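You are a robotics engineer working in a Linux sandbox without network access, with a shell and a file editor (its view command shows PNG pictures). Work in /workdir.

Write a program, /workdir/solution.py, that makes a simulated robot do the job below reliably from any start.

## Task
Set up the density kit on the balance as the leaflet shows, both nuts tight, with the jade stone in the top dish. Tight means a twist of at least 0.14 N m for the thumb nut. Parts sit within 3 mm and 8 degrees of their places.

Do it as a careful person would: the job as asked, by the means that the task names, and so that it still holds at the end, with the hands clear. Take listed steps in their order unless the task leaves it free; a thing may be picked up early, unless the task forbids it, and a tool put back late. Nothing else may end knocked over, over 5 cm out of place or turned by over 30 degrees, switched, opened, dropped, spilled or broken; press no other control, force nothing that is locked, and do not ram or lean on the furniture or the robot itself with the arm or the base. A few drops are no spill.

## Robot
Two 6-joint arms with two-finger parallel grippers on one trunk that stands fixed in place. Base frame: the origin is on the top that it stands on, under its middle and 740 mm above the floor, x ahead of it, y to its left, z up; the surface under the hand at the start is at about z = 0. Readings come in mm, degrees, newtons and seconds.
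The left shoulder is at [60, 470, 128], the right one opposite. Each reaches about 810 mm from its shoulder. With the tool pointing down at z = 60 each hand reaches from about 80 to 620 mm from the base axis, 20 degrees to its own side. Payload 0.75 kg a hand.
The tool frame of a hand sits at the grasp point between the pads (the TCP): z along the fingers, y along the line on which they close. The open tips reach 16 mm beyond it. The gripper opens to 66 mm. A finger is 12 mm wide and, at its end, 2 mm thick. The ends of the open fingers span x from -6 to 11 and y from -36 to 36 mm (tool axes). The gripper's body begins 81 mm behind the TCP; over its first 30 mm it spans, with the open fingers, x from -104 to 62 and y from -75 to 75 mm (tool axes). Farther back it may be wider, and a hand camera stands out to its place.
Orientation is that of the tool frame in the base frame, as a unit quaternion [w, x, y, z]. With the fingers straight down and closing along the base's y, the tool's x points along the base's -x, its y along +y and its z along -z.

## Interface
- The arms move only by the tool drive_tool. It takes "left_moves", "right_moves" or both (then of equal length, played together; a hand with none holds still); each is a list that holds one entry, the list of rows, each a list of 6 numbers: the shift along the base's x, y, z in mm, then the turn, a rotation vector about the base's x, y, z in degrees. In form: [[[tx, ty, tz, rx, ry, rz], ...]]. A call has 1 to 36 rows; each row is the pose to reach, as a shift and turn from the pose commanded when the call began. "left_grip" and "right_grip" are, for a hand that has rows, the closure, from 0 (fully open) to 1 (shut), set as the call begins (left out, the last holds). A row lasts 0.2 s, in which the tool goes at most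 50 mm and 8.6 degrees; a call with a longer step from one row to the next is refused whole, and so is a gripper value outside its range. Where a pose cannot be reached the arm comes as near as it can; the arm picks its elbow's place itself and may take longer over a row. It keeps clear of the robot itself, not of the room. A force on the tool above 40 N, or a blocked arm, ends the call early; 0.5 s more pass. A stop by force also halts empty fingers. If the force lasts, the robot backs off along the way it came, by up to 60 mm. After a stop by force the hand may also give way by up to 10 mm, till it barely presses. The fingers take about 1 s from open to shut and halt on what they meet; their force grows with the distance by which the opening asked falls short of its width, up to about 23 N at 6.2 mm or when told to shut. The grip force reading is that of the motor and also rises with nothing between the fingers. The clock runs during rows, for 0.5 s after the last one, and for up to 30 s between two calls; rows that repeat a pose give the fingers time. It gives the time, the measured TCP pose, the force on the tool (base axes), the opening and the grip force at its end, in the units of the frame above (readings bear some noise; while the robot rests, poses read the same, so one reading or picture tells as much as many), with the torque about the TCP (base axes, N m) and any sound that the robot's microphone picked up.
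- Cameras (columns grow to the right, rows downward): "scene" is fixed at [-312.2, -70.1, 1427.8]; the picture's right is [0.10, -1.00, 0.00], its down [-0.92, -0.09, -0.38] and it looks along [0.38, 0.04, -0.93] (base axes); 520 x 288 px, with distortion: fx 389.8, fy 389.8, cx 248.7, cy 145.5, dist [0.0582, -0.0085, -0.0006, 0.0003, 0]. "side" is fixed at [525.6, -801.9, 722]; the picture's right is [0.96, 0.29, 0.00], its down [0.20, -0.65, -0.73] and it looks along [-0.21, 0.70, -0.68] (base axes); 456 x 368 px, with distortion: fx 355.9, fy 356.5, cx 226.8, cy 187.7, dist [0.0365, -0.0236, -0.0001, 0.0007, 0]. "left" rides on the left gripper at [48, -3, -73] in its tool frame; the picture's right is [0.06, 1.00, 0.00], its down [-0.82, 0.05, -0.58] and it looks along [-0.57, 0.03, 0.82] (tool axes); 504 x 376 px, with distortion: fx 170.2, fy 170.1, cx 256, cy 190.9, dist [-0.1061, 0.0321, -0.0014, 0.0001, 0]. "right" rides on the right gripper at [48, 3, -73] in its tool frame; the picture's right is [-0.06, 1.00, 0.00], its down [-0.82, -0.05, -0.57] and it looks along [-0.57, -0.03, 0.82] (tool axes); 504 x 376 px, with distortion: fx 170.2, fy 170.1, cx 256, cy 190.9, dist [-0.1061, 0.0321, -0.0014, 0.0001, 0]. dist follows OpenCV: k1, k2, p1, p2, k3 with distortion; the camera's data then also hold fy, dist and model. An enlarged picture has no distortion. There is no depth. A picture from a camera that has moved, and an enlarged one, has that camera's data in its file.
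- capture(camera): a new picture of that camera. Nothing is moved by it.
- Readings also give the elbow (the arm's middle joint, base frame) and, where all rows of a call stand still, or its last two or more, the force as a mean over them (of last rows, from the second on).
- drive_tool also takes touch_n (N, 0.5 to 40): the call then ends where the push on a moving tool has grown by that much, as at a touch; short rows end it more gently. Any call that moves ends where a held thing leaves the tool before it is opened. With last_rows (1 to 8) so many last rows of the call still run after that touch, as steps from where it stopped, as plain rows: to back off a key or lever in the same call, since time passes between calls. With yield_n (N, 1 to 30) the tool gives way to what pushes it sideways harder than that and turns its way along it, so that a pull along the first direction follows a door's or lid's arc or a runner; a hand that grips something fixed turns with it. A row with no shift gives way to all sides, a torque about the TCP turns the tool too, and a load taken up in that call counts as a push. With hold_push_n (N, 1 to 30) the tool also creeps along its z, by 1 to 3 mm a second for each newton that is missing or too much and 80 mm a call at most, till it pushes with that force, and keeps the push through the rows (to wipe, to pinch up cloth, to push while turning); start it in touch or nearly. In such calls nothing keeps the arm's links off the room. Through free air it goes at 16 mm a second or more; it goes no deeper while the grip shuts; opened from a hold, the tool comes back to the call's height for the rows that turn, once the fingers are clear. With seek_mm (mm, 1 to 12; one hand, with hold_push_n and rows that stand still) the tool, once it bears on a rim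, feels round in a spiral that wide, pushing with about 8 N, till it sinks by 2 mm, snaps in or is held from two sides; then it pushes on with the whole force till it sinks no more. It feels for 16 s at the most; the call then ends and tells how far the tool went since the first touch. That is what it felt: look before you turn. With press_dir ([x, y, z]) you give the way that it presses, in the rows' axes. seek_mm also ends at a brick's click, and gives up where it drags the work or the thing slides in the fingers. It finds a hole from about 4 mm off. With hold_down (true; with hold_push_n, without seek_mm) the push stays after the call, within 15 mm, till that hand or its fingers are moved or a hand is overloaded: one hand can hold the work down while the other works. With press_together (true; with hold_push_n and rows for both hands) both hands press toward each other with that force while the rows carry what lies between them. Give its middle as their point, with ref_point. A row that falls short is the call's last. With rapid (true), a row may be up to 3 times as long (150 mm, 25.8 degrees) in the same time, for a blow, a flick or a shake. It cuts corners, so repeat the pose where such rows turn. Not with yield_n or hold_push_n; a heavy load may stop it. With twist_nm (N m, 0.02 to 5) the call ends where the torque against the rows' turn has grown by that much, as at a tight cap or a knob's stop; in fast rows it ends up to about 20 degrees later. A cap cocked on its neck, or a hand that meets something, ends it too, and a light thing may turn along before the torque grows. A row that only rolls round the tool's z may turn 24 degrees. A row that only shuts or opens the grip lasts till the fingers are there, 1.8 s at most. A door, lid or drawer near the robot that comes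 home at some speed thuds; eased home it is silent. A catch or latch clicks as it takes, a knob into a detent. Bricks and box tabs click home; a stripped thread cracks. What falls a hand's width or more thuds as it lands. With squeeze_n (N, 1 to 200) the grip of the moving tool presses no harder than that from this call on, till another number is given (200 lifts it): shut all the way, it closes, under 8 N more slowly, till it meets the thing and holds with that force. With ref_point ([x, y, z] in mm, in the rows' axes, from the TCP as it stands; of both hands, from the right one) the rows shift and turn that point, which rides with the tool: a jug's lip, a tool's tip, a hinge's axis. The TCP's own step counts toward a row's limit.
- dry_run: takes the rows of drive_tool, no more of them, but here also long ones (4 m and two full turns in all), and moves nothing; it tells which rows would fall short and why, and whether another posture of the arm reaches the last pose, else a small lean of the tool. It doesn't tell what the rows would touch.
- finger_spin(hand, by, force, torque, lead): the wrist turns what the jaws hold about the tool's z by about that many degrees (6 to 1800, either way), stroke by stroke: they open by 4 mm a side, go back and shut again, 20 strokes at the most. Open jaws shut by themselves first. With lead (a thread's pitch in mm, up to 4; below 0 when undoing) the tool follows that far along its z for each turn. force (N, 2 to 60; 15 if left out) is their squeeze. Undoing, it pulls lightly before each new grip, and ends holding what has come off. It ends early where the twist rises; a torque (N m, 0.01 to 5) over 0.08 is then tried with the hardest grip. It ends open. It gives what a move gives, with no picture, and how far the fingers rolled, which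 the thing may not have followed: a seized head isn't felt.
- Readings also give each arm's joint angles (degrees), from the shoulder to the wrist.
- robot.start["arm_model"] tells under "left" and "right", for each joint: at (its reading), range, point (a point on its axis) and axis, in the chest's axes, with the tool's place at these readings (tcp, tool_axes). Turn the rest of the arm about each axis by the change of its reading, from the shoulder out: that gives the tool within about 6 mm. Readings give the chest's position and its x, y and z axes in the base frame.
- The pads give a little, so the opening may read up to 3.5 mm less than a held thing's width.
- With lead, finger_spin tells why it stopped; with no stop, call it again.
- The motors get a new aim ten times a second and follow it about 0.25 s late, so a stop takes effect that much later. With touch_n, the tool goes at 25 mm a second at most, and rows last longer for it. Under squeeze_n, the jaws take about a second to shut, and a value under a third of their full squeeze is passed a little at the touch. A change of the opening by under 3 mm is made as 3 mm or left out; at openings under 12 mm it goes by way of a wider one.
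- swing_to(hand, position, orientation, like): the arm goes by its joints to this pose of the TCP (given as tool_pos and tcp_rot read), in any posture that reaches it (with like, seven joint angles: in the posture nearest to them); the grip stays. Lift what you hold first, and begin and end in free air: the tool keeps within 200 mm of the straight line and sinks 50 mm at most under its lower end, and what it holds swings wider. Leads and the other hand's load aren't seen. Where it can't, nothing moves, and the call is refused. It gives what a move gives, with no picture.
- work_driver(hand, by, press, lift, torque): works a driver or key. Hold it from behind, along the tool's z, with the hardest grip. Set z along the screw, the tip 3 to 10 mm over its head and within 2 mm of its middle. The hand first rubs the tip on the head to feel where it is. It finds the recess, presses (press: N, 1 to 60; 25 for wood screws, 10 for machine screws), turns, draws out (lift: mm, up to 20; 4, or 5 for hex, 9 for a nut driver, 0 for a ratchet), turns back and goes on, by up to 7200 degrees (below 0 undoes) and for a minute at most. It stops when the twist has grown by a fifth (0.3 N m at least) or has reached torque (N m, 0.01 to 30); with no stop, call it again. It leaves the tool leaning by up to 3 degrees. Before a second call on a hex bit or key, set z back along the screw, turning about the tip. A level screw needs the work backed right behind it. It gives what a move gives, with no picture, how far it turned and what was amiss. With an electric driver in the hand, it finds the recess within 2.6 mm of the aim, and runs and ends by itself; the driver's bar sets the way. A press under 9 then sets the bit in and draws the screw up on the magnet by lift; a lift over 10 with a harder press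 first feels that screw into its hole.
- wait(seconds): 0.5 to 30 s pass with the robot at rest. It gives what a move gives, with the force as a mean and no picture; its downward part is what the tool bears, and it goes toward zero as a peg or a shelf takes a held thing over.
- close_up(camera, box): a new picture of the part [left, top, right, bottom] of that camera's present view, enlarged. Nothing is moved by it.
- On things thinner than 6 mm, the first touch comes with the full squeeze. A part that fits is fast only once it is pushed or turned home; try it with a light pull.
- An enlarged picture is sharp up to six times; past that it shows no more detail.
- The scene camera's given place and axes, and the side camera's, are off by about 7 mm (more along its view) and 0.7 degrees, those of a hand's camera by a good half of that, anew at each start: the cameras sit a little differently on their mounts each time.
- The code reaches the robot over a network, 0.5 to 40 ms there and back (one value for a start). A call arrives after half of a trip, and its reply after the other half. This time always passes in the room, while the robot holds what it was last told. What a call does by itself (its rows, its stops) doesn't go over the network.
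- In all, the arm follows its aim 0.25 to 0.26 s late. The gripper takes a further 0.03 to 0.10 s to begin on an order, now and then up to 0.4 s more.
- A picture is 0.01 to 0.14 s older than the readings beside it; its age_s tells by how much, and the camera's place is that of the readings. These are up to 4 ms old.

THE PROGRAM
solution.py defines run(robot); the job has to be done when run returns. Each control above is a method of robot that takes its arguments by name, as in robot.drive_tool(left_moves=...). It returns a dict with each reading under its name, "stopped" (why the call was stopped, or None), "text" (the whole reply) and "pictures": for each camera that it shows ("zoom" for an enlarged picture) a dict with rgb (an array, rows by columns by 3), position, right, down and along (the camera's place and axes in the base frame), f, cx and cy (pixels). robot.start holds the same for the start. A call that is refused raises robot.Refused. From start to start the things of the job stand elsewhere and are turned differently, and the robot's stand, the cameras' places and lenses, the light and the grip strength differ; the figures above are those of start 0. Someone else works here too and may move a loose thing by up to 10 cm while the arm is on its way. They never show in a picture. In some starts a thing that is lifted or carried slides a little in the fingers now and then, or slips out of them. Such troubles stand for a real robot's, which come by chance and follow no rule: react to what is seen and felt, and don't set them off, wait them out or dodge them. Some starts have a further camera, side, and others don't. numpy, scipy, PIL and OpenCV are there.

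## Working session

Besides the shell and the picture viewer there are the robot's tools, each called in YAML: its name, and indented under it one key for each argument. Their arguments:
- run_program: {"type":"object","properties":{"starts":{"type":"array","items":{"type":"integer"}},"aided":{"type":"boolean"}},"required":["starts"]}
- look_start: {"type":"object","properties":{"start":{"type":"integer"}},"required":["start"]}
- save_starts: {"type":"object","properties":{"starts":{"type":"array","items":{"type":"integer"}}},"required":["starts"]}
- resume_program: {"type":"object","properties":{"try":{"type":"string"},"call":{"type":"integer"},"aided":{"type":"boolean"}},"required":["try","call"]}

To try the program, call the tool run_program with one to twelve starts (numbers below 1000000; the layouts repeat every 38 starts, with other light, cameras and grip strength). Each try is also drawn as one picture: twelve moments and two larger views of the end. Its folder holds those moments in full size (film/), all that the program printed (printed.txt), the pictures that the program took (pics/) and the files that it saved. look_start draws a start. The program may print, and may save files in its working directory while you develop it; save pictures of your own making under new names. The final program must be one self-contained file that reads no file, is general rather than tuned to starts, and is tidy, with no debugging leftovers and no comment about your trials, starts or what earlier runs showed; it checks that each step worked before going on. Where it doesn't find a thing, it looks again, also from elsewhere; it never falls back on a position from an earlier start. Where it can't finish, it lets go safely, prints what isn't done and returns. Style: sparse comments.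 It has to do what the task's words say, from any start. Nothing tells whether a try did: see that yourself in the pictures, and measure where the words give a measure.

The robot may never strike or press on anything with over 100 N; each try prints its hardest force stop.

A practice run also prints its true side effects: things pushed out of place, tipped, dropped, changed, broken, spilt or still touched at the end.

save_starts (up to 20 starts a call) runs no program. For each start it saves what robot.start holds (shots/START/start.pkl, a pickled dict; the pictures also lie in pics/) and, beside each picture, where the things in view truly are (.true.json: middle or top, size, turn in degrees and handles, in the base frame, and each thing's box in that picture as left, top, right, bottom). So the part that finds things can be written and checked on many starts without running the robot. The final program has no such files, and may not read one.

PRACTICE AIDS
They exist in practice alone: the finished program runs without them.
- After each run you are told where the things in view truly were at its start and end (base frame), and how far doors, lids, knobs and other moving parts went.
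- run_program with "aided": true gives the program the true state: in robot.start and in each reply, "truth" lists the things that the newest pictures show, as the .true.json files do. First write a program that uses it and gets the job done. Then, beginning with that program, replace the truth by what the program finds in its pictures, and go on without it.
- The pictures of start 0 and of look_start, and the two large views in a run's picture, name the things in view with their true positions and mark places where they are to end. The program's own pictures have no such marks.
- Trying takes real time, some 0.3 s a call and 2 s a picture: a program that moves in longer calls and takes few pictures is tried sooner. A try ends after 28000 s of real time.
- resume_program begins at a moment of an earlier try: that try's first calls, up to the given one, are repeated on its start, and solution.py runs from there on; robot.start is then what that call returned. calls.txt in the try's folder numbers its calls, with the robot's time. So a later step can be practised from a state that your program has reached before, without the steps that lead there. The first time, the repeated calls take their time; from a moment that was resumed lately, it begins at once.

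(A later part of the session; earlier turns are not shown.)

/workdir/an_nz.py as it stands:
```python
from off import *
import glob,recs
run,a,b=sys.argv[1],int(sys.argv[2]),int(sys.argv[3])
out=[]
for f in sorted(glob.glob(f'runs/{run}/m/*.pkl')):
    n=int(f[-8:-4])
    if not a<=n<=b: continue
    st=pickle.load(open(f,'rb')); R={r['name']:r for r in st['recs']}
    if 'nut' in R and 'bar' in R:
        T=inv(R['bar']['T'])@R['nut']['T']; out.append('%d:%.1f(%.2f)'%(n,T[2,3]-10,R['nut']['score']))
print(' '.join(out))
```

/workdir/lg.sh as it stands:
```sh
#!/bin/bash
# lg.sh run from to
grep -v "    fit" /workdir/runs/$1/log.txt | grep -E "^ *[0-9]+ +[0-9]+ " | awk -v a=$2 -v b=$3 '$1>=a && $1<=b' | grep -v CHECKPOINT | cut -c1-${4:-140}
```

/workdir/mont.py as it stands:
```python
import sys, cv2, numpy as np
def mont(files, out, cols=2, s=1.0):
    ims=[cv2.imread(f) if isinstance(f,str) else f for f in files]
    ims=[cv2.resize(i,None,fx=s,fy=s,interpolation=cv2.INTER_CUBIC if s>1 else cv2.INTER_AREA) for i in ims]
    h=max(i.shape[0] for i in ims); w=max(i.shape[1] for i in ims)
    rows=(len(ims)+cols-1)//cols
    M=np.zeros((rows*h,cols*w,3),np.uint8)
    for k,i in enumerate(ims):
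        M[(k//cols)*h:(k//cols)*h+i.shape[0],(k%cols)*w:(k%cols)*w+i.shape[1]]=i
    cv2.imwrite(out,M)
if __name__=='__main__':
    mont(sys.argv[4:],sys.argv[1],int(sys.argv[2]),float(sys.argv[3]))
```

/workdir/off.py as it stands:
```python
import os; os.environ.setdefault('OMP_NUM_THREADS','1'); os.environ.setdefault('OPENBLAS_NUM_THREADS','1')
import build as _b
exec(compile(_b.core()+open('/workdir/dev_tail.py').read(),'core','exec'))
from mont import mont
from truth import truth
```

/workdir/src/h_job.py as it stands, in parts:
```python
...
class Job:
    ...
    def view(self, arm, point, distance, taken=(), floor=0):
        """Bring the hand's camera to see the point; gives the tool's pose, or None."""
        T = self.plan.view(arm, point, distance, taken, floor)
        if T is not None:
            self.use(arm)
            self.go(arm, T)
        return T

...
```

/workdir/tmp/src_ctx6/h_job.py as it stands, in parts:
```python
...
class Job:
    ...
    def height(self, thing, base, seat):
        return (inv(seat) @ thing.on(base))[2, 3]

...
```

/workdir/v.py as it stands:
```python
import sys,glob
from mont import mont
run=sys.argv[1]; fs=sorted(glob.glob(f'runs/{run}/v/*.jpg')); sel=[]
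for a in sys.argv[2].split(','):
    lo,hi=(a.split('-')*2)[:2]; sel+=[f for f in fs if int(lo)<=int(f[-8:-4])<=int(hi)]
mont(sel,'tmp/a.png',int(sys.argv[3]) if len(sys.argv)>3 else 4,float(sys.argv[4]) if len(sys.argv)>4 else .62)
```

run_program:
  starts: [1,2,5,6,10,16,0,18,7,9,11,12]

```text
start 1: the program ran to its end; ended at 1318 s after 740 calls; force stops 0; side effects: none; picture: runs/015_start1/film.png
truly, at the start (base frame, mm): density balance middle [237.0, -29.0, 32.0], turned 89.0 degrees; dust collar middle [394.0, -88.0, 5.0], turned 26.0 degrees; weighing frame middle [439.0, 178.0, 76.0], turned -98.0 degrees; counterweight middle [133.0, -179.0, 6.0], turned 95.0 degrees; counterweight middle [206.0, -345.0, 6.0], turned -108.0 degrees; beaker bridge middle [324.0, 266.0, 28.0], turned 19.0 degrees; small beaker middle [125.0, 241.0, 35.0], turned 116.0 degrees; thermometer post middle [298.0, -256.0, 5.0], turned 5.0 degrees; thermometer middle [425.0, -240.0, 102.0], turned -93.0 degrees; cross bar middle [248.0, 425.0, 5.0], turned -178.0 degrees; basket hanger middle [422.0, -296.0, 86.0], turned -93.0 degrees; weighing dish middle [444.0, -377.0, 9.0], turned 98.0 degrees; jade stone middle [175.0, 158.0, 7.0], turned 119.0 degrees; thumb nut middle [199.0, -479.0, 7.0], turned -54.0 degrees; thumb nut middle [264.0, -330.0, 7.0], turned -43.0 degrees; parts holder middle [431.0, -245.0, 64.0], turned -93.0 degrees
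truly, at the end (base frame, mm): density balance middle [237.0, -29.0, 32.0], turned 89.0 degrees; dust collar middle [217.0, -28.0, 47.0], turned 56.0 degrees; weighing frame middle [217.0, -28.0, 129.0], turned -93.0 degrees; counterweight middle [221.0, 50.0, 71.0], turned 60.0 degrees; counterweight middle [214.0, -107.0, 71.0], turned 23.0 degrees; beaker bridge middle [217.0, -29.0, 64.0], turned 89.0 degrees; small beaker middle [218.0, -30.0, 110.0], turned -4.0 degrees; thermometer post middle [247.0, -29.0, 114.0], turned 89.0 degrees; thermometer middle [236.0, -29.0, 127.0], turned -16.0 degrees; cross bar middle [218.0, -29.0, 187.0], turned 87.0 degrees; basket hanger middle [217.0, -29.0, 149.0], turned -47.0 degrees; weighing dish middle [218.0, -28.0, 210.0], turned 62.0 degrees; jade stone middle [219.0, -28.0, 220.0], turned 71.0 degrees; thumb nut middle [215.0, -78.0, 198.0], turned 130.0 degrees; thumb nut middle [219.0, 22.0, 198.0], turned 14.0 degrees; parts holder middle [431.0, -245.0, 64.0], turned -94.0 degrees
left [] clock 1318.2

start 2: the program ran to its end; ended at 1331 s after 779 calls; force stops 0; side effects: none; picture: runs/015_start2/film.png
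truly, at the start (base frame, mm): density balance middle [301.0, -59.0, 32.0], turned -84.0 degrees; dust collar middle [142.0, -6.0, 5.0], turned -33.0 degrees; weighing frame middle [376.0, 155.0, 76.0], turned -65.0 degrees; counterweight middle [143.0, -325.0, 6.0], turned 123.0 degrees; counterweight middle [225.0, -359.0, 6.0], turned -179.0 degrees; beaker bridge middle [165.0, 333.0, 28.0], turned 163.0 degrees; small beaker middle [117.0, 92.0, 35.0], turned -175.0 degrees; thermometer post middle [466.0, -65.0, 5.0], turned 94.0 degrees; thermometer middle [357.0, -316.0, 102.0], turned -100.0 degrees; cross bar middle [239.0, 183.0, 5.0], turned 98.0 degrees; basket hanger middle [347.0, -372.0, 86.0], turned -100.0 degrees; weighing dish middle [188.0, -438.0, 9.0], turned 176.0 degrees; jade stone middle [254.0, 409.0, 7.0], turned -93.0 degrees; thumb nut middle [521.0, -351.0, 7.0], turned 59.0 degrees; thumb nut middle [433.0, -189.0, 7.0], turned -75.0 degrees; leaflet middle [625.0, -22.0, 133.0], turned -91.0 degrees
truly, at the end (base frame, mm): density balance middle [301.0, -59.0, 32.0], turned -84.0 degrees; dust collar middle [322.0, -57.0, 47.0], turned -56.0 degrees; weighing frame middle [321.0, -57.0, 129.0], turned -86.0 degrees; counterweight middle [315.0, 21.0, 71.0], turned 141.0 degrees; counterweight middle [327.0, -136.0, 71.0], turned -22.0 degrees; beaker bridge middle [321.0, -57.0, 64.0], turned 96.0 degrees; small beaker middle [319.0, -57.0, 110.0], turned 144.0 degrees; thermometer post middle [291.0, -60.0, 114.0], turned -83.0 degrees; thermometer middle [302.0, -58.0, 127.0], turned -84.0 degrees; cross bar middle [321.0, -57.0, 187.0], turned 94.0 degrees; basket hanger middle [322.0, -57.0, 149.0], turned -40.0 degrees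; weighing dish middle [322.0, -58.0, 210.0], turned 0.0 degrees; jade stone middle [320.0, -56.0, 220.0], turned -91.0 degrees; thumb nut middle [325.0, -107.0, 198.0], turned -149.0 degrees; thumb nut middle [317.0, -7.0, 198.0], turned -12.0 degrees; parts holder middle [361.0, -322.0, 64.0], turned -100.0 degrees
left [] clock 1331.3

start 5: the program ran to its end; ended at 431 s after 294 calls; force stops 0; side effects: none; picture: runs/015_start5/film.png
truly, at the start (base frame, mm): density balance middle [284.0, -59.0, 32.0], turned 17.0 degrees; dust collar middle [119.0, -329.0, 5.0], turned 25.0 degrees; weighing frame middle [474.0, 112.0, 76.0], turned -102.0 degrees; counterweight middle [455.0, -81.0, 6.0], turned -131.0 degrees; counterweight middle [328.0, -487.0, 6.0], turned -120.0 degrees; beaker bridge middle [292.0, 124.0, 28.0], turned -104.0 degrees; small beaker middle [196.0, 252.0, 35.0], turned -156.0 degrees; thermometer post middle [485.0, -380.0, 5.0], turned 91.0 degrees; thermometer middle [382.0, -281.0, 102.0], turned -82.0 degrees; cross bar middle [368.0, 373.0, 5.0], turned -126.0 degrees; basket hanger middle [391.0, -338.0, 86.0], turned -82.0 degrees; weighing dish middle [311.0, -266.0, 9.0], turned 92.0 degrees; jade stone middle [160.0, 96.0, 7.0], turned -47.0 degrees; thumb nut middle [117.0, -215.0, 7.0], turned 172.0 degrees; thumb nut middle [210.0, -289.0, 7.0], turned 49.0 degrees; parts holder middle [389.0, -285.0, 64.0], turned -82.0 degrees
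truly, at the end (base frame, mm): density balance middle [284.0, -59.0, 32.0], turned 17.0 degrees; dust collar middle [278.0, -39.0, 47.0], turned 28.0 degrees; weighing frame middle [278.0, -40.0, 129.0], turned -164.0 degrees; counterweight middle [202.0, -61.0, 71.0], turned -80.0 degrees; counterweight middle [354.0, -18.0, 71.0], turned -89.0 degrees; beaker bridge middle [278.0, -39.0, 64.0], turned -163.0 degrees; small beaker middle [277.0, -39.0, 110.0], turned 147.0 degrees; thermometer post middle [485.0, -380.0, 5.0], turned 91.0 degrees; thermometer middle [382.0, -281.0, 102.0], turned -82.0 degrees; cross bar middle [368.0, 373.0, 5.0], turned -126.0 degrees; basket hanger middle [391.0, -338.0, 86.0], turned -82.0 degrees; weighing dish middle [311.0, -266.0, 9.0], turned 92.0 degrees; jade stone middle [160.0, 96.0, 7.0], turned -47.0 degrees; thumb nut middle [117.0, -215.0, 7.0], turned 172.0 degrees; thumb nut middle [210.0, -289.0, 7.0], turned 49.0 degrees; parts holder middle [389.0, -285.0, 64.0], turned -82.0 degrees
Trouble: the right arm was stopped: stopped in row 9 (right hand): the held thing left the tool; the commanded pose is now the measured one
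Trouble: the weight is not where it was
Trouble: no grip brings the post to its place
Trouble: no grip brings the post to its place
Trouble: no grip brings the post to its place
Trouble: no grip brings the post to its place
Trouble: no grip brings the post to its place
Trouble: no grip brings the post to its place
Trouble: no grip brings the post to its place
left [6, 7, 8, 9, 10, 11, 12, 13] clock 431.1

start 6: the program ran to its end; ended at 1300 s after 696 calls; force stops 0; side effects: none; picture: runs/015_start6/film.png
truly, at the start (base frame, mm): density balance middle [315.0, -7.0, 32.0], turned 98.0 degrees; dust collar middle [324.0, -217.0, 5.0], turned 148.0 degrees; weighing frame middle [410.0, 245.0, 76.0], turned -90.0 degrees; counterweight middle [334.0, -422.0, 6.0], turned 168.0 degrees; counterweight middle [76.0, -170.0, 6.0], turned 159.0 degrees; beaker bridge middle [339.0, 207.0, 28.0], turned -179.0 degrees; small beaker middle [231.0, 198.0, 35.0], turned -30.0 degrees; thermometer post middle [351.0, -312.0, 5.0], turned 26.0 degrees; thermometer middle [417.0, -238.0, 102.0], turned -88.0 degrees; cross bar middle [128.0, 225.0, 5.0], turned -111.0 degrees; basket hanger middle [419.0, -295.0, 86.0], turned -88.0 degrees; weighing dish middle [208.0, -196.0, 9.0], turned -13.0 degrees; jade stone middle [272.0, 304.0, 7.0], turned 15.0 degrees; thumb nut middle [528.0, -218.0, 7.0], turned -1.0 degrees; thumb nut middle [172.0, -368.0, 7.0], turned 12.0 degrees; parts holder middle [423.0, -243.0, 64.0], turned -88.0 degrees
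truly, at the end (base frame, mm): density balance middle [315.0, -7.0, 32.0], turned 98.0 degrees; dust collar middle [295.0, -10.0, 47.0], turned 172.0 degrees; weighing frame middle [295.0, -10.0, 129.0], turned -84.0 degrees; counterweight middle [304.0, -88.0, 71.0], turned 159.0 degrees; counterweight middle [287.0, 69.0, 71.0], turned -178.0 degrees; beaker bridge middle [295.0, -10.0, 64.0], turned -82.0 degrees; small beaker middle [295.0, -9.0, 110.0], turned -97.0 degrees; thermometer post middle [324.0, -5.0, 114.0], turned 98.0 degrees; thermometer middle [314.0, -7.0, 127.0], turned -82.0 degrees; cross bar middle [296.0, -10.0, 187.0], turned 96.0 degrees; basket hanger middle [296.0, -10.0, 149.0], turned -55.0 degrees; weighing dish middle [296.0, -10.0, 210.0], turned -52.0 degrees; jade stone middle [295.0, -12.0, 220.0], turned -52.0 degrees; thumb nut middle [290.0, 40.0, 198.0], turned -10.0 degrees; thumb nut middle [301.0, -59.0, 198.0], turned 133.0 degrees; parts holder middle [423.0, -242.0, 64.0], turned -88.0 degrees
Trouble: the right arm does not reach that far
left [] clock 1300.4

start 10: the program ran to its end; ended at 1304 s after 755 calls; force stops 0; side effects: none; picture: runs/015_start10/film.png
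truly, at the start (base frame, mm): density balance middle [181.0, -73.0, 32.0], turned 176.0 degrees; dust collar middle [53.0, 103.0, 5.0], turned 149.0 degrees; weighing frame middle [332.0, 231.0, 76.0], turned -90.0 degrees; counterweight middle [268.0, -271.0, 6.0], turned 67.0 degrees; counterweight middle [414.0, -135.0, 6.0], turned -46.0 degrees; beaker bridge middle [215.0, 149.0, 28.0], turned -84.0 degrees; small beaker middle [447.0, 302.0, 35.0], turned 151.0 degrees; thermometer post middle [369.0, -343.0, 5.0], turned 59.0 degrees; thermometer middle [337.0, -193.0, 102.0], turned -88.0 degrees; cross bar middle [237.0, 299.0, 5.0], turned -84.0 degrees; basket hanger middle [339.0, -250.0, 86.0], turned -88.0 degrees; weighing dish middle [152.0, -293.0, 9.0], turned -155.0 degrees; jade stone middle [102.0, 212.0, 7.0], turned 29.0 degrees; thumb nut middle [387.0, 34.0, 7.0], turned -22.0 degrees; thumb nut middle [94.0, -319.0, 7.0], turned 92.0 degrees; parts holder middle [343.0, -198.0, 64.0], turned -88.0 degrees
truly, at the end (base frame, mm): density balance middle [181.0, -73.0, 32.0], turned 176.0 degrees; dust collar middle [179.0, -93.0, 47.0], turned 131.0 degrees; weighing frame middle [180.0, -93.0, 129.0], turned 174.0 degrees; counterweight middle [101.0, -85.0, 71.0], turned 125.0 degrees; counterweight middle [258.0, -102.0, 71.0], turned -127.0 degrees; beaker bridge middle [179.0, -93.0, 64.0], turned 176.0 degrees; small beaker middle [180.0, -92.0, 110.0], turned 101.0 degrees; thermometer post middle [182.0, -63.0, 114.0], turned 176.0 degrees; thermometer middle [181.0, -75.0, 127.0], turned -50.0 degrees; cross bar middle [180.0, -92.0, 187.0], turned 174.0 degrees; basket hanger middle [180.0, -92.0, 149.0], turned -51.0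 degrees; weighing dish middle [180.0, -92.0, 210.0], turned -118.0 degrees; jade stone middle [183.0, -94.0, 220.0], turned -24.0 degrees; thumb nut middle [230.0, -98.0, 198.0], turned 92.0 degrees; thumb nut middle [130.0, -87.0, 198.0], turned -127.0 degrees; parts holder middle [343.0, -198.0, 64.0], turned -88.0 degrees
left [] clock 1303.5

start 16: the program ran to its end; ended at 412 s after 308 calls; force stops 0; side effects: none; picture: runs/015_start16/film.png
truly, at the start (base frame, mm): density balance middle [186.0, -160.0, 32.0], turned 178.0 degrees; dust collar middle [388.0, -96.0, 5.0], turned 133.0 degrees; weighing frame middle [398.0, 98.0, 76.0], turned -84.0 degrees; counterweight middle [12.0, -225.0, 6.0], turned 33.0 degrees; counterweight middle [361.0, -159.0, 6.0], turned -164.0 degrees; beaker bridge middle [169.0, 8.0, 28.0], turned -102.0 degrees; small beaker middle [311.0, 50.0, 35.0], turned -124.0 degrees; thermometer post middle [521.0, -361.0, 17.0], turned 55.0 degrees; thermometer middle [380.0, -312.0, 102.0], turned -84.0 degrees; cross bar middle [182.0, 334.0, 5.0], turned -165.0 degrees; basket hanger middle [386.0, -369.0, 86.0], turned -84.0 degrees; weighing dish middle [346.0, -442.0, 9.0], turned -119.0 degrees; jade stone middle [146.0, 116.0, 7.0], turned -53.0 degrees; thumb nut middle [463.0, -417.0, 7.0], turned -11.0 degrees; thumb nut middle [237.0, -454.0, 7.0], turned 153.0 degrees; parts holder middle [387.0, -316.0, 64.0], turned -84.0 degrees
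truly, at the end (base frame, mm): density balance middle [186.0, -160.0, 32.0], turned 178.0 degrees; dust collar middle [185.0, -180.0, 47.0], turned 147.0 degrees; weighing frame middle [185.0, -180.0, 129.0], turned 178.0 degrees; counterweight middle [106.0, -178.0, 71.0], turned 92.0 degrees; counterweight middle [264.0, -183.0, 71.0], turned 119.0 degrees; beaker bridge middle [185.0, -181.0, 64.0], turned 178.0 degrees; small beaker middle [185.0, -180.0, 110.0], turned -50.0 degrees; thermometer post middle [521.0, -361.0, 17.0], turned 55.0 degrees; thermometer middle [380.0, -312.0, 102.0], turned -84.0 degrees; cross bar middle [182.0, 334.0, 5.0], turned -165.0 degrees; basket hanger middle [386.0, -369.0, 86.0], turned -84.0 degrees; weighing dish middle [346.0, -442.0, 9.0], turned -119.0 degrees; jade stone middle [146.0, 116.0, 7.0], turned -53.0 degrees; thumb nut middle [463.0, -417.0, 7.0], turned -11.0 degrees; thumb nut middle [237.0, -454.0, 7.0], turned 153.0 degrees; parts holder middle [387.0, -316.0, 64.0], turned -84.0 degrees
Trouble: no grip brings the post to its place
Trouble: no grip brings the post to its place
Trouble: no grip brings the post to its place
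Trouble: no grip brings the post to its place
Trouble: no grip brings the post to its place
Trouble: no grip brings the post to its place
Trouble: no grip brings the post to its place
left [6, 7, 8, 9, 10, 11, 12, 13] clock 412.5

start 0: the program ran to its end; ended at 1721 s after 1278 calls; force stops 0; side effects: none; picture: runs/015_start0/film.png
truly, at the start (base frame, mm): density balance middle [303.0, -76.0, 32.0], turned -91.0 degrees; dust collar middle [458.0, -443.0, 5.0], turned -161.0 degrees; weighing frame middle [388.0, 173.0, 76.0], turned -85.0 degrees; counterweight middle [460.0, 54.0, 6.0], turned 24.0 degrees; counterweight middle [240.0, -228.0, 6.0], turned 78.0 degrees; beaker bridge middle [202.0, 98.0, 28.0], turned -74.0 degrees; small beaker middle [141.0, -131.0, 35.0], turned 71.0 degrees; thermometer post middle [325.0, -274.0, 5.0], turned 103.0 degrees; thermometer middle [435.0, -305.0, 102.0], turned -90.0 degrees; cross bar middle [378.0, 348.0, 5.0], turned -73.0 degrees; basket hanger middle [435.0, -362.0, 86.0], turned -90.0 degrees; weighing dish middle [133.0, -240.0, 9.0], turned -168.0 degrees; jade stone middle [487.0, 8.0, 7.0], turned -113.0 degrees; thumb nut middle [282.0, -344.0, 7.0], turned -141.0 degrees; thumb nut middle [472.0, -141.0, 7.0], turned -135.0 degrees; parts holder middle [441.0, -310.0, 64.0], turned -90.0 degrees
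truly, at the end (base frame, mm): density balance middle [303.0, -76.0, 32.0], turned -91.0 degrees; dust collar middle [323.0, -76.0, 47.0], turned -116.0 degrees; weighing frame middle [323.0, -76.0, 129.0], turned -91.0 degrees; counterweight middle [324.0, 3.0, 71.0], turned 18.0 degrees; counterweight middle [322.0, -155.0, 71.0], turned 63.0 degrees; beaker bridge middle [324.0, -75.0, 64.0], turned -91.0 degrees; small beaker middle [324.0, -74.0, 110.0], turned 115.0 degrees; thermometer post middle [294.0, -75.0, 114.0], turned -91.0 degrees; thermometer middle [305.0, -76.0, 127.0], turned -90.0 degrees; cross bar middle [323.0, -77.0, 187.0], turned -91.0 degrees; basket hanger middle [324.0, -77.0, 149.0], turned -28.0 degrees; weighing dish middle [324.0, -77.0, 210.0], turned 178.0 degrees; jade stone middle [322.0, -80.0, 220.0], turned -133.0 degrees; thumb nut middle [324.0, -26.0, 198.0], turned 12.0 degrees; thumb nut middle [322.0, -126.0, 198.0], turned -13.0 degrees; parts holder middle [441.0, -309.0, 64.0], turned -90.0 degrees
Trouble: the nut is not where it was
Trouble: the hanger is not in its place
Trouble: the hanger is not to be found
Trouble: the hanger is not to be found
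Trouble: the hanger is not to be found
Trouble: the hanger is not to be found
Trouble: the hanger is not to be found
Trouble: the hanger is not to be found
left [11] clock 1721.4

start 18: the program ran to its end; ended at 1249 s after 688 calls; force stops 0; side effects: none; picture: runs/015_start18/film.png
truly, at the start (base frame, mm): density balance middle [255.0, -100.0, 32.0], turned -90.0 degrees; dust collar middle [405.0, -164.0, 5.0], turned -166.0 degrees; weighing frame middle [360.0, 169.0, 76.0], turned -98.0 degrees; counterweight middle [117.0, -43.0, 6.0], turned -16.0 degrees; counterweight middle [360.0, -414.0, 6.0], turned -88.0 degrees; beaker bridge middle [266.0, 361.0, 28.0], turned -39.0 degrees; small beaker middle [121.0, 183.0, 35.0], turned -137.0 degrees; thermometer post middle [417.0, -37.0, 5.0], turned -1.0 degrees; thermometer middle [395.0, -295.0, 102.0], turned -85.0 degrees; cross bar middle [288.0, 120.0, 5.0], turned -91.0 degrees; basket hanger middle [400.0, -352.0, 86.0], turned -85.0 degrees; weighing dish middle [100.0, -343.0, 9.0], turned -5.0 degrees; jade stone middle [218.0, 182.0, 7.0], turned -129.0 degrees; thumb nut middle [195.0, -409.0, 7.0], turned -140.0 degrees; thumb nut middle [124.0, -289.0, 7.0], turned 119.0 degrees; leaflet middle [560.0, -93.0, 133.0], turned -89.0 degrees
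truly, at the end (base frame, mm): density balance middle [255.0, -100.0, 32.0], turned -90.0 degrees; dust collar middle [276.0, -100.0, 47.0], turned -106.0 degrees; weighing frame middle [275.0, -100.0, 129.0], turned -92.0 degrees; counterweight middle [272.0, -179.0, 71.0], turned -167.0 degrees; counterweight middle [278.0, -21.0, 71.0], turned 119.0 degrees; beaker bridge middle [275.0, -100.0, 64.0], turned -90.0 degrees; small beaker middle [275.0, -99.0, 110.0], turned 86.0 degrees; thermometer post middle [246.0, -99.0, 114.0], turned -90.0 degrees; thermometer middle [257.0, -99.0, 127.0], turned -86.0 degrees; cross bar middle [274.0, -100.0, 187.0], turned -92.0 degrees; basket hanger middle [274.0, -99.0, 149.0], turned -47.0 degrees; weighing dish middle [274.0, -99.0, 210.0], turned -112.0 degrees; jade stone middle [271.0, -100.0, 220.0], turned -145.0 degrees; thumb nut middle [277.0, -50.0, 198.0], turned 23.0 degrees; thumb nut middle [273.0, -150.0, 198.0], turned -160.0 degrees; parts holder middle [402.0, -299.0, 64.0], turned -85.0 degrees
left [] clock 1248.9

start 7: the program ran to its end; ended at 1399 s after 762 calls; force stops 0; side effects: none; picture: runs/015_start7/film.png
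truly, at the start (base frame, mm): density balance middle [342.0, -63.0, 32.0], turned -105.0 degrees; dust collar middle [153.0, 10.0, 5.0], turned -88.0 degrees; weighing frame middle [393.0, 187.0, 76.0], turned -92.0 degrees; counterweight middle [490.0, -113.0, 6.0], turned 27.0 degrees; counterweight middle [193.0, -432.0, 6.0], turned -108.0 degrees; beaker bridge middle [239.0, 246.0, 28.0], turned 94.0 degrees; small beaker middle [407.0, 379.0, 35.0], turned 3.0 degrees; thermometer post middle [374.0, -467.0, 5.0], turned 93.0 degrees; thermometer middle [339.0, -291.0, 102.0], turned -102.0 degrees; cross bar middle [335.0, 250.0, 5.0], turned -90.0 degrees; basket hanger middle [327.0, -347.0, 86.0], turned -102.0 degrees; weighing dish middle [261.0, -325.0, 9.0], turned 177.0 degrees; jade stone middle [477.0, 212.0, 7.0], turned 97.0 degrees; thumb nut middle [167.0, -248.0, 7.0], turned 109.0 degrees; thumb nut middle [204.0, -323.0, 7.0], turned -66.0 degrees; leaflet middle [619.0, -50.0, 133.0], turned -90.0 degrees
truly, at the end (base frame, mm): density balance middle [342.0, -63.0, 32.0], turned -105.0 degrees; dust collar middle [362.0, -69.0, 47.0], turned -104.0 degrees; weighing frame middle [362.0, -69.0, 129.0], turned -106.0 degrees; counterweight middle [384.0, 7.0, 71.0], turned 56.0 degrees; counterweight middle [339.0, -144.0, 71.0], turned 176.0 degrees; beaker bridge middle [362.0, -68.0, 64.0], turned 75.0 degrees; small beaker middle [362.0, -68.0, 110.0], turned -11.0 degrees; thermometer post middle [333.0, -61.0, 114.0], turned -105.0 degrees; thermometer middle [344.0, -63.0, 127.0], turned -119.0 degrees; cross bar middle [362.0, -69.0, 187.0], turned 74.0 degrees; basket hanger middle [362.0, -69.0, 149.0], turned -61.0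 degrees; weighing dish middle [363.0, -69.0, 210.0], turned -79.0 degrees; jade stone middle [365.0, -66.0, 220.0], turned -21.0 degrees; thumb nut middle [348.0, -117.0, 198.0], turned -149.0 degrees; thumb nut middle [376.0, -20.0, 198.0], turned 48.0 degrees; parts holder middle [344.0, -297.0, 64.0], turned -102.0 degrees
left [] clock 1398.9

start 9: the program ran to its end; ended at 1619 s after 1291 calls; force stops 0; side effects: none; picture: runs/015_start9/film.png
truly, at the start (base frame, mm): density balance middle [359.0, 54.0, 32.0], turned -88.0 degrees; dust collar middle [239.0, -104.0, 5.0], turned 82.0 degrees; weighing frame middle [425.0, 323.0, 76.0], turned -74.0 degrees; counterweight middle [257.0, -249.0, 6.0], turned -28.0 degrees; counterweight middle [297.0, -99.0, 6.0], turned 174.0 degrees; beaker bridge middle [298.0, 227.0, 28.0], turned -76.0 degrees; small beaker middle [107.0, 98.0, 35.0], turned 86.0 degrees; thermometer post middle [193.0, -38.0, 17.0], turned 112.0 degrees; thermometer middle [457.0, -173.0, 102.0], turned -98.0 degrees; cross bar middle [199.0, 369.0, 5.0], turned 57.0 degrees; basket hanger middle [449.0, -229.0, 86.0], turned -98.0 degrees; weighing dish middle [165.0, -305.0, 9.0], turned 73.0 degrees; jade stone middle [299.0, 331.0, 7.0], turned 45.0 degrees; thumb nut middle [173.0, 71.0, 7.0], turned 52.0 degrees; thumb nut middle [330.0, -282.0, 7.0], turned 65.0 degrees; parts holder middle [463.0, -179.0, 64.0], turned -98.0 degrees
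truly, at the end (base frame, mm): density balance middle [359.0, 54.0, 32.0], turned -88.0 degrees; dust collar middle [379.0, 54.0, 47.0], turned 98.0 degrees; weighing frame middle [379.0, 54.0, 129.0], turned -90.0 degrees; counterweight middle [379.0, -25.0, 71.0], turned 106.0 degrees; counterweight middle [380.0, 134.0, 71.0], turned 81.0 degrees; beaker bridge middle [380.0, 54.0, 64.0], turned -88.0 degrees; small beaker middle [379.0, 53.0, 110.0], turned -133.0 degrees; thermometer post middle [350.0, 53.0, 114.0], turned -87.0 degrees; thermometer middle [361.0, 54.0, 127.0], turned -87.0 degrees; cross bar middle [379.0, 54.0, 187.0], turned 90.0 degrees; basket hanger middle [448.0, -229.0, 86.0], turned -96.0 degrees; weighing dish middle [165.0, -305.0, 9.0], turned 73.0 degrees; jade stone middle [299.0, 331.0, 7.0], turned 45.0 degrees; thumb nut middle [379.0, 104.0, 198.0], turned -172.0 degrees; thumb nut middle [379.0, 4.0, 198.0], turned 76.0 degrees; parts holder middle [462.0, -178.0, 64.0], turned -98.0 degrees
Trouble: the right arm does not reach that far
Trouble: the right arm was stopped: stopped in row 6 (right hand): the held thing left the tool; the commanded pose is now the measured one
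Trouble: the hanger is not to be found
Trouble: the hanger is not to be found
Trouble: the hanger is not to be found
Trouble: the hanger is not to be found
Trouble: the hanger is not to be found
Trouble: the hanger is not to be found
left [11, 12, 13] clock 1618.8

start 11: the program ran to its end; ended at 1598 s after 871 calls; force stops 0; side effects: none; picture: runs/015_start11/film.png
truly, at the start (base frame, mm): density balance middle [330.0, 40.0, 32.0], turned -166.0 degrees; dust collar middle [287.0, -384.0, 5.0], turned 96.0 degrees; weighing frame middle [401.0, 281.0, 76.0], turned -86.0 degrees; counterweight middle [482.0, -43.0, 6.0], turned -45.0 degrees; counterweight middle [520.0, -224.0, 6.0], turned 125.0 degrees; beaker bridge middle [311.0, 254.0, 28.0], turned 174.0 degrees; small beaker middle [147.0, 196.0, 35.0], turned -165.0 degrees; thermometer post middle [151.0, -274.0, 5.0], turned -96.0 degrees; thermometer middle [403.0, -229.0, 102.0], turned -84.0 degrees; cross bar middle [392.0, 443.0, 5.0], turned -177.0 degrees; basket hanger middle [409.0, -286.0, 86.0], turned -84.0 degrees; weighing dish middle [62.0, -58.0, 9.0], turned 0.0 degrees; jade stone middle [230.0, 266.0, 7.0], turned 4.0 degrees; thumb nut middle [285.0, -260.0, 7.0], turned -147.0 degrees; thumb nut middle [115.0, -182.0, 7.0], turned 180.0 degrees; parts holder middle [410.0, -233.0, 64.0], turned -84.0 degrees
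truly, at the end (base frame, mm): density balance middle [330.0, 40.0, 32.0], turned -166.0 degrees; dust collar middle [335.0, 20.0, 47.0], turned 124.0 degrees; weighing frame middle [335.0, 20.0, 129.0], turned -167.0 degrees; counterweight middle [258.0, 3.0, 71.0], turned -122.0 degrees; counterweight middle [411.0, 38.0, 71.0], turned -147.0 degrees; beaker bridge middle [334.0, 21.0, 64.0], turned -166.0 degrees; small beaker middle [334.0, 22.0, 110.0], turned -122.0 degrees; thermometer post middle [327.0, 50.0, 114.0], turned -165.0 degrees; thermometer middle [330.0, 39.0, 127.0], turned -15.0 degrees; cross bar middle [335.0, 20.0, 187.0], turned -168.0 degrees; basket hanger middle [335.0, 20.0, 149.0], turned -33.0 degrees; weighing dish middle [335.0, 20.0, 210.0], turned -94.0 degrees; jade stone middle [333.0, 22.0, 220.0], turned 30.0 degrees; thumb nut middle [383.0, 31.0, 198.0], turned -14.0 degrees; thumb nut middle [286.0, 9.0, 198.0], turned 158.0 degrees; parts holder middle [410.0, -234.0, 64.0], turned -84.0 degrees
Trouble: the frame does not go in
left [] clock 1598.1

start 12: the program ran to its end; ended at 229 s after 149 calls; force stops 0; side effects: none; picture: runs/015_start12/film.png
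truly, at the start (base frame, mm): density balance middle [327.0, -23.0, 32.0], turned -89.0 degrees; dust collar middle [89.0, 22.0, 5.0], turned 94.0 degrees; weighing frame middle [410.0, 195.0, 76.0], turned -90.0 degrees; counterweight middle [482.0, -92.0, 6.0], turned -120.0 degrees; counterweight middle [247.0, -202.0, 6.0], turned -130.0 degrees; beaker bridge middle [48.0, 172.0, 28.0], turned 152.0 degrees; small beaker middle [333.0, 185.0, 35.0], turned -113.0 degrees; thermometer post middle [478.0, -153.0, 5.0], turned -98.0 degrees; thermometer middle [424.0, -292.0, 102.0], turned -66.0 degrees; cross bar middle [202.0, 273.0, 5.0], turned 162.0 degrees; basket hanger middle [448.0, -344.0, 86.0], turned -66.0 degrees; weighing dish middle [224.0, -360.0, 9.0], turned -85.0 degrees; jade stone middle [481.0, 206.0, 7.0], turned -47.0 degrees; thumb nut middle [191.0, -126.0, 7.0], turned 41.0 degrees; thumb nut middle [325.0, -367.0, 7.0], turned -124.0 degrees; leaflet middle [621.0, -52.0, 133.0], turned -90.0 degrees
truly, at the end (base frame, mm): density balance middle [327.0, -23.0, 32.0], turned -89.0 degrees; dust collar middle [76.0, 34.0, 5.0], turned 85.0 degrees; weighing frame middle [410.0, 195.0, 76.0], turned -90.0 degrees; counterweight middle [482.0, -92.0, 6.0], turned -120.0 degrees; counterweight middle [247.0, -202.0, 6.0], turned -130.0 degrees; beaker bridge middle [48.0, 172.0, 28.0], turned 152.0 degrees; small beaker middle [333.0, 185.0, 35.0], turned -113.0 degrees; thermometer post middle [478.0, -153.0, 5.0], turned -98.0 degrees; thermometer middle [424.0, -292.0, 102.0], turned -66.0 degrees; cross bar middle [202.0, 273.0, 5.0], turned 162.0 degrees; basket hanger middle [448.0, -344.0, 86.0], turned -66.0 degrees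; weighing dish middle [224.0, -360.0, 9.0], turned -85.0 degrees; jade stone middle [481.0, 206.0, 7.0], turned -47.0 degrees; thumb nut middle [191.0, -126.0, 7.0], turned 41.0 degrees; thumb nut middle [325.0, -367.0, 7.0], turned -124.0 degrees; parts holder middle [432.0, -294.0, 64.0], turned -66.0 degrees
Trouble: the grip on the collar reads 0.0 mm
Trouble: the grip on the collar reads 0.0 mm
Trouble: the grip on the collar reads 0.0 mm
Trouble: the grip on the collar reads 0.0 mm
Trouble: the collar has been moved
Trouble: the collar has been moved
Trouble: the collar has been moved
left [0, 1, 2, 3, 4, 5, 6, 7, 8, 9, 10, 11, 12, 13] clock 229.3
```

```bash
cd /workdir
grep -E "TROUBLE|STOPPED|SOUND" runs/015_start*/log.txt | sed 's/runs.015_//; s/.log.txt//' | cut -c1-170 | grep -v "not to be found" | awk '!s[$1 $4 $5 $6 $7 $8]++'; ./lg.sh 015_start12 0 100 | grep -v FOUND
```

```text
start0: 471  2666 TROUBLE Trouble('the nut is not where it was') still_there<pick<fetch<mount<advance
start0: 681  4138 TROUBLE Trouble('the hanger is not in its place') confirm<inspect<advance
start11: 142   464 TROUBLE Trouble('the frame does not go in') insert<mount<advance
start12:  61   190 TROUBLE Trouble('the grip on the collar reads 0.0 mm') close_on<pick<fetch<mount<advance
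start12: 121   300 TROUBLE Trouble('the collar has been moved') pick<fetch<mount<advance
start16: 299   830 TROUBLE Trouble('no grip brings the post to its place') fetch<mount<advance
start5: 178   470 STOPPED stopped in row 9 (right hand): the held thing left the tool; the commanded pose is now the measured one
start5: 178   470 TROUBLE Trouble('the right arm was stopped: stopped in row 9 (right hand): the held thing left the tool; the commanded pose is now the measured one') sl
start5: 191   500 TROUBLE Trouble('the weight is not where it was') still_there<pick<fetch<mount<advance
start5: 285   845 TROUBLE Trouble('no grip brings the post to its place') fetch<mount<advance
start6: 459  2800 TROUBLE Trouble('the right arm does not reach that far') line<slide<screw<mount<advance
start9: 627  3875 TROUBLE Trouble('the right arm does not reach that far') line<slide<screw<mount<advance
start9: 640  3912 STOPPED stopped in row 6 (right hand): the held thing left the tool; the commanded pose is now the measured one
start9: 640  3912 TROUBLE Trouble('the right arm was stopped: stopped in row 6 (right hand): the held thing left the tool; the commanded pose is now the measured one') sl
  22    72 searched scene missing []
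  34   126 learn_arm> offsets [-2.19  0.66 -1.22  0.97 -4.86  0.73] sd [0.57 0.44 0.72 0.22 0.39 0.55]
  47   164 learn_arm> offsets [-2.61 -0.59  0.66  3.18  1.83  3.55] sd [0.24 0.42 0.63 0.2  0.34 0.44]
  47   164 === STEP (0, 'collar') clock 75.3
  47   164 pick right collar tilt 30 q [ 76.  27.  99.  38.  44. -85.]
  52   175 settle> True [ 0.05 -1.23 -1.48 -0.58 -0.34  0.21]
  60   189 settle> False [ 1.07  2.68 12.12  0.47 -0.04 -0.18]
  60   189 close_on [-7.   -2.56 -9.94  0.4  -0.3  -0.03]
  61   190 TROUBLE Trouble('the grip on the collar reads 0.0 mm') close_on<pick<fetch<mount<advance
  63   194 === STEP (0, 'collar') clock 96.6
  63   195 pick right collar tilt 30 q [ 76.  27.  99.  38.  44. -85.]
  68   201 settle> True [ 0.18 -0.74  2.93  0.27 -0.24  0.04]
  76   213 settle> False [ 0.54  1.9   8.13  0.24 -0.01 -0.36]
  76   213 close_on [-4.88 -1.66 -6.56  0.33 -0.17  0.22]
  77   215 TROUBLE Trouble('the grip on the collar reads 0.0 mm') close_on<pick<fetch<mount<advance
  79   220 === STEP (0, 'collar') clock 116.0
  79   221 pick right collar tilt 30 q [ 76.  27.  99.  38.  44. -85.]
  89   238 settle> True [ 2.12  0.67  5.95 -0.02  0.03 -0.51]
  97   253 settle> False [ 1.99  1.9   7.47 -0.21 -0.26 -0.5 ]
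  97   253 close_on [-3.76 -2.72 -6.47  0.28  0.33  0.41]
  98   255 TROUBLE Trouble('the grip on the collar reads 0.0 mm') close_on<pick<fetch<mount<advance
 100   258 === STEP (0, 'collar') clock 144.1
 100   259 pick right collar tilt 30 q [ 76.  27.  99.  38.  44. -85.]
```

```bash
cd /workdir; python3 v.py 015_start12 42-80 4 0.5
```

```text
(no output)
```

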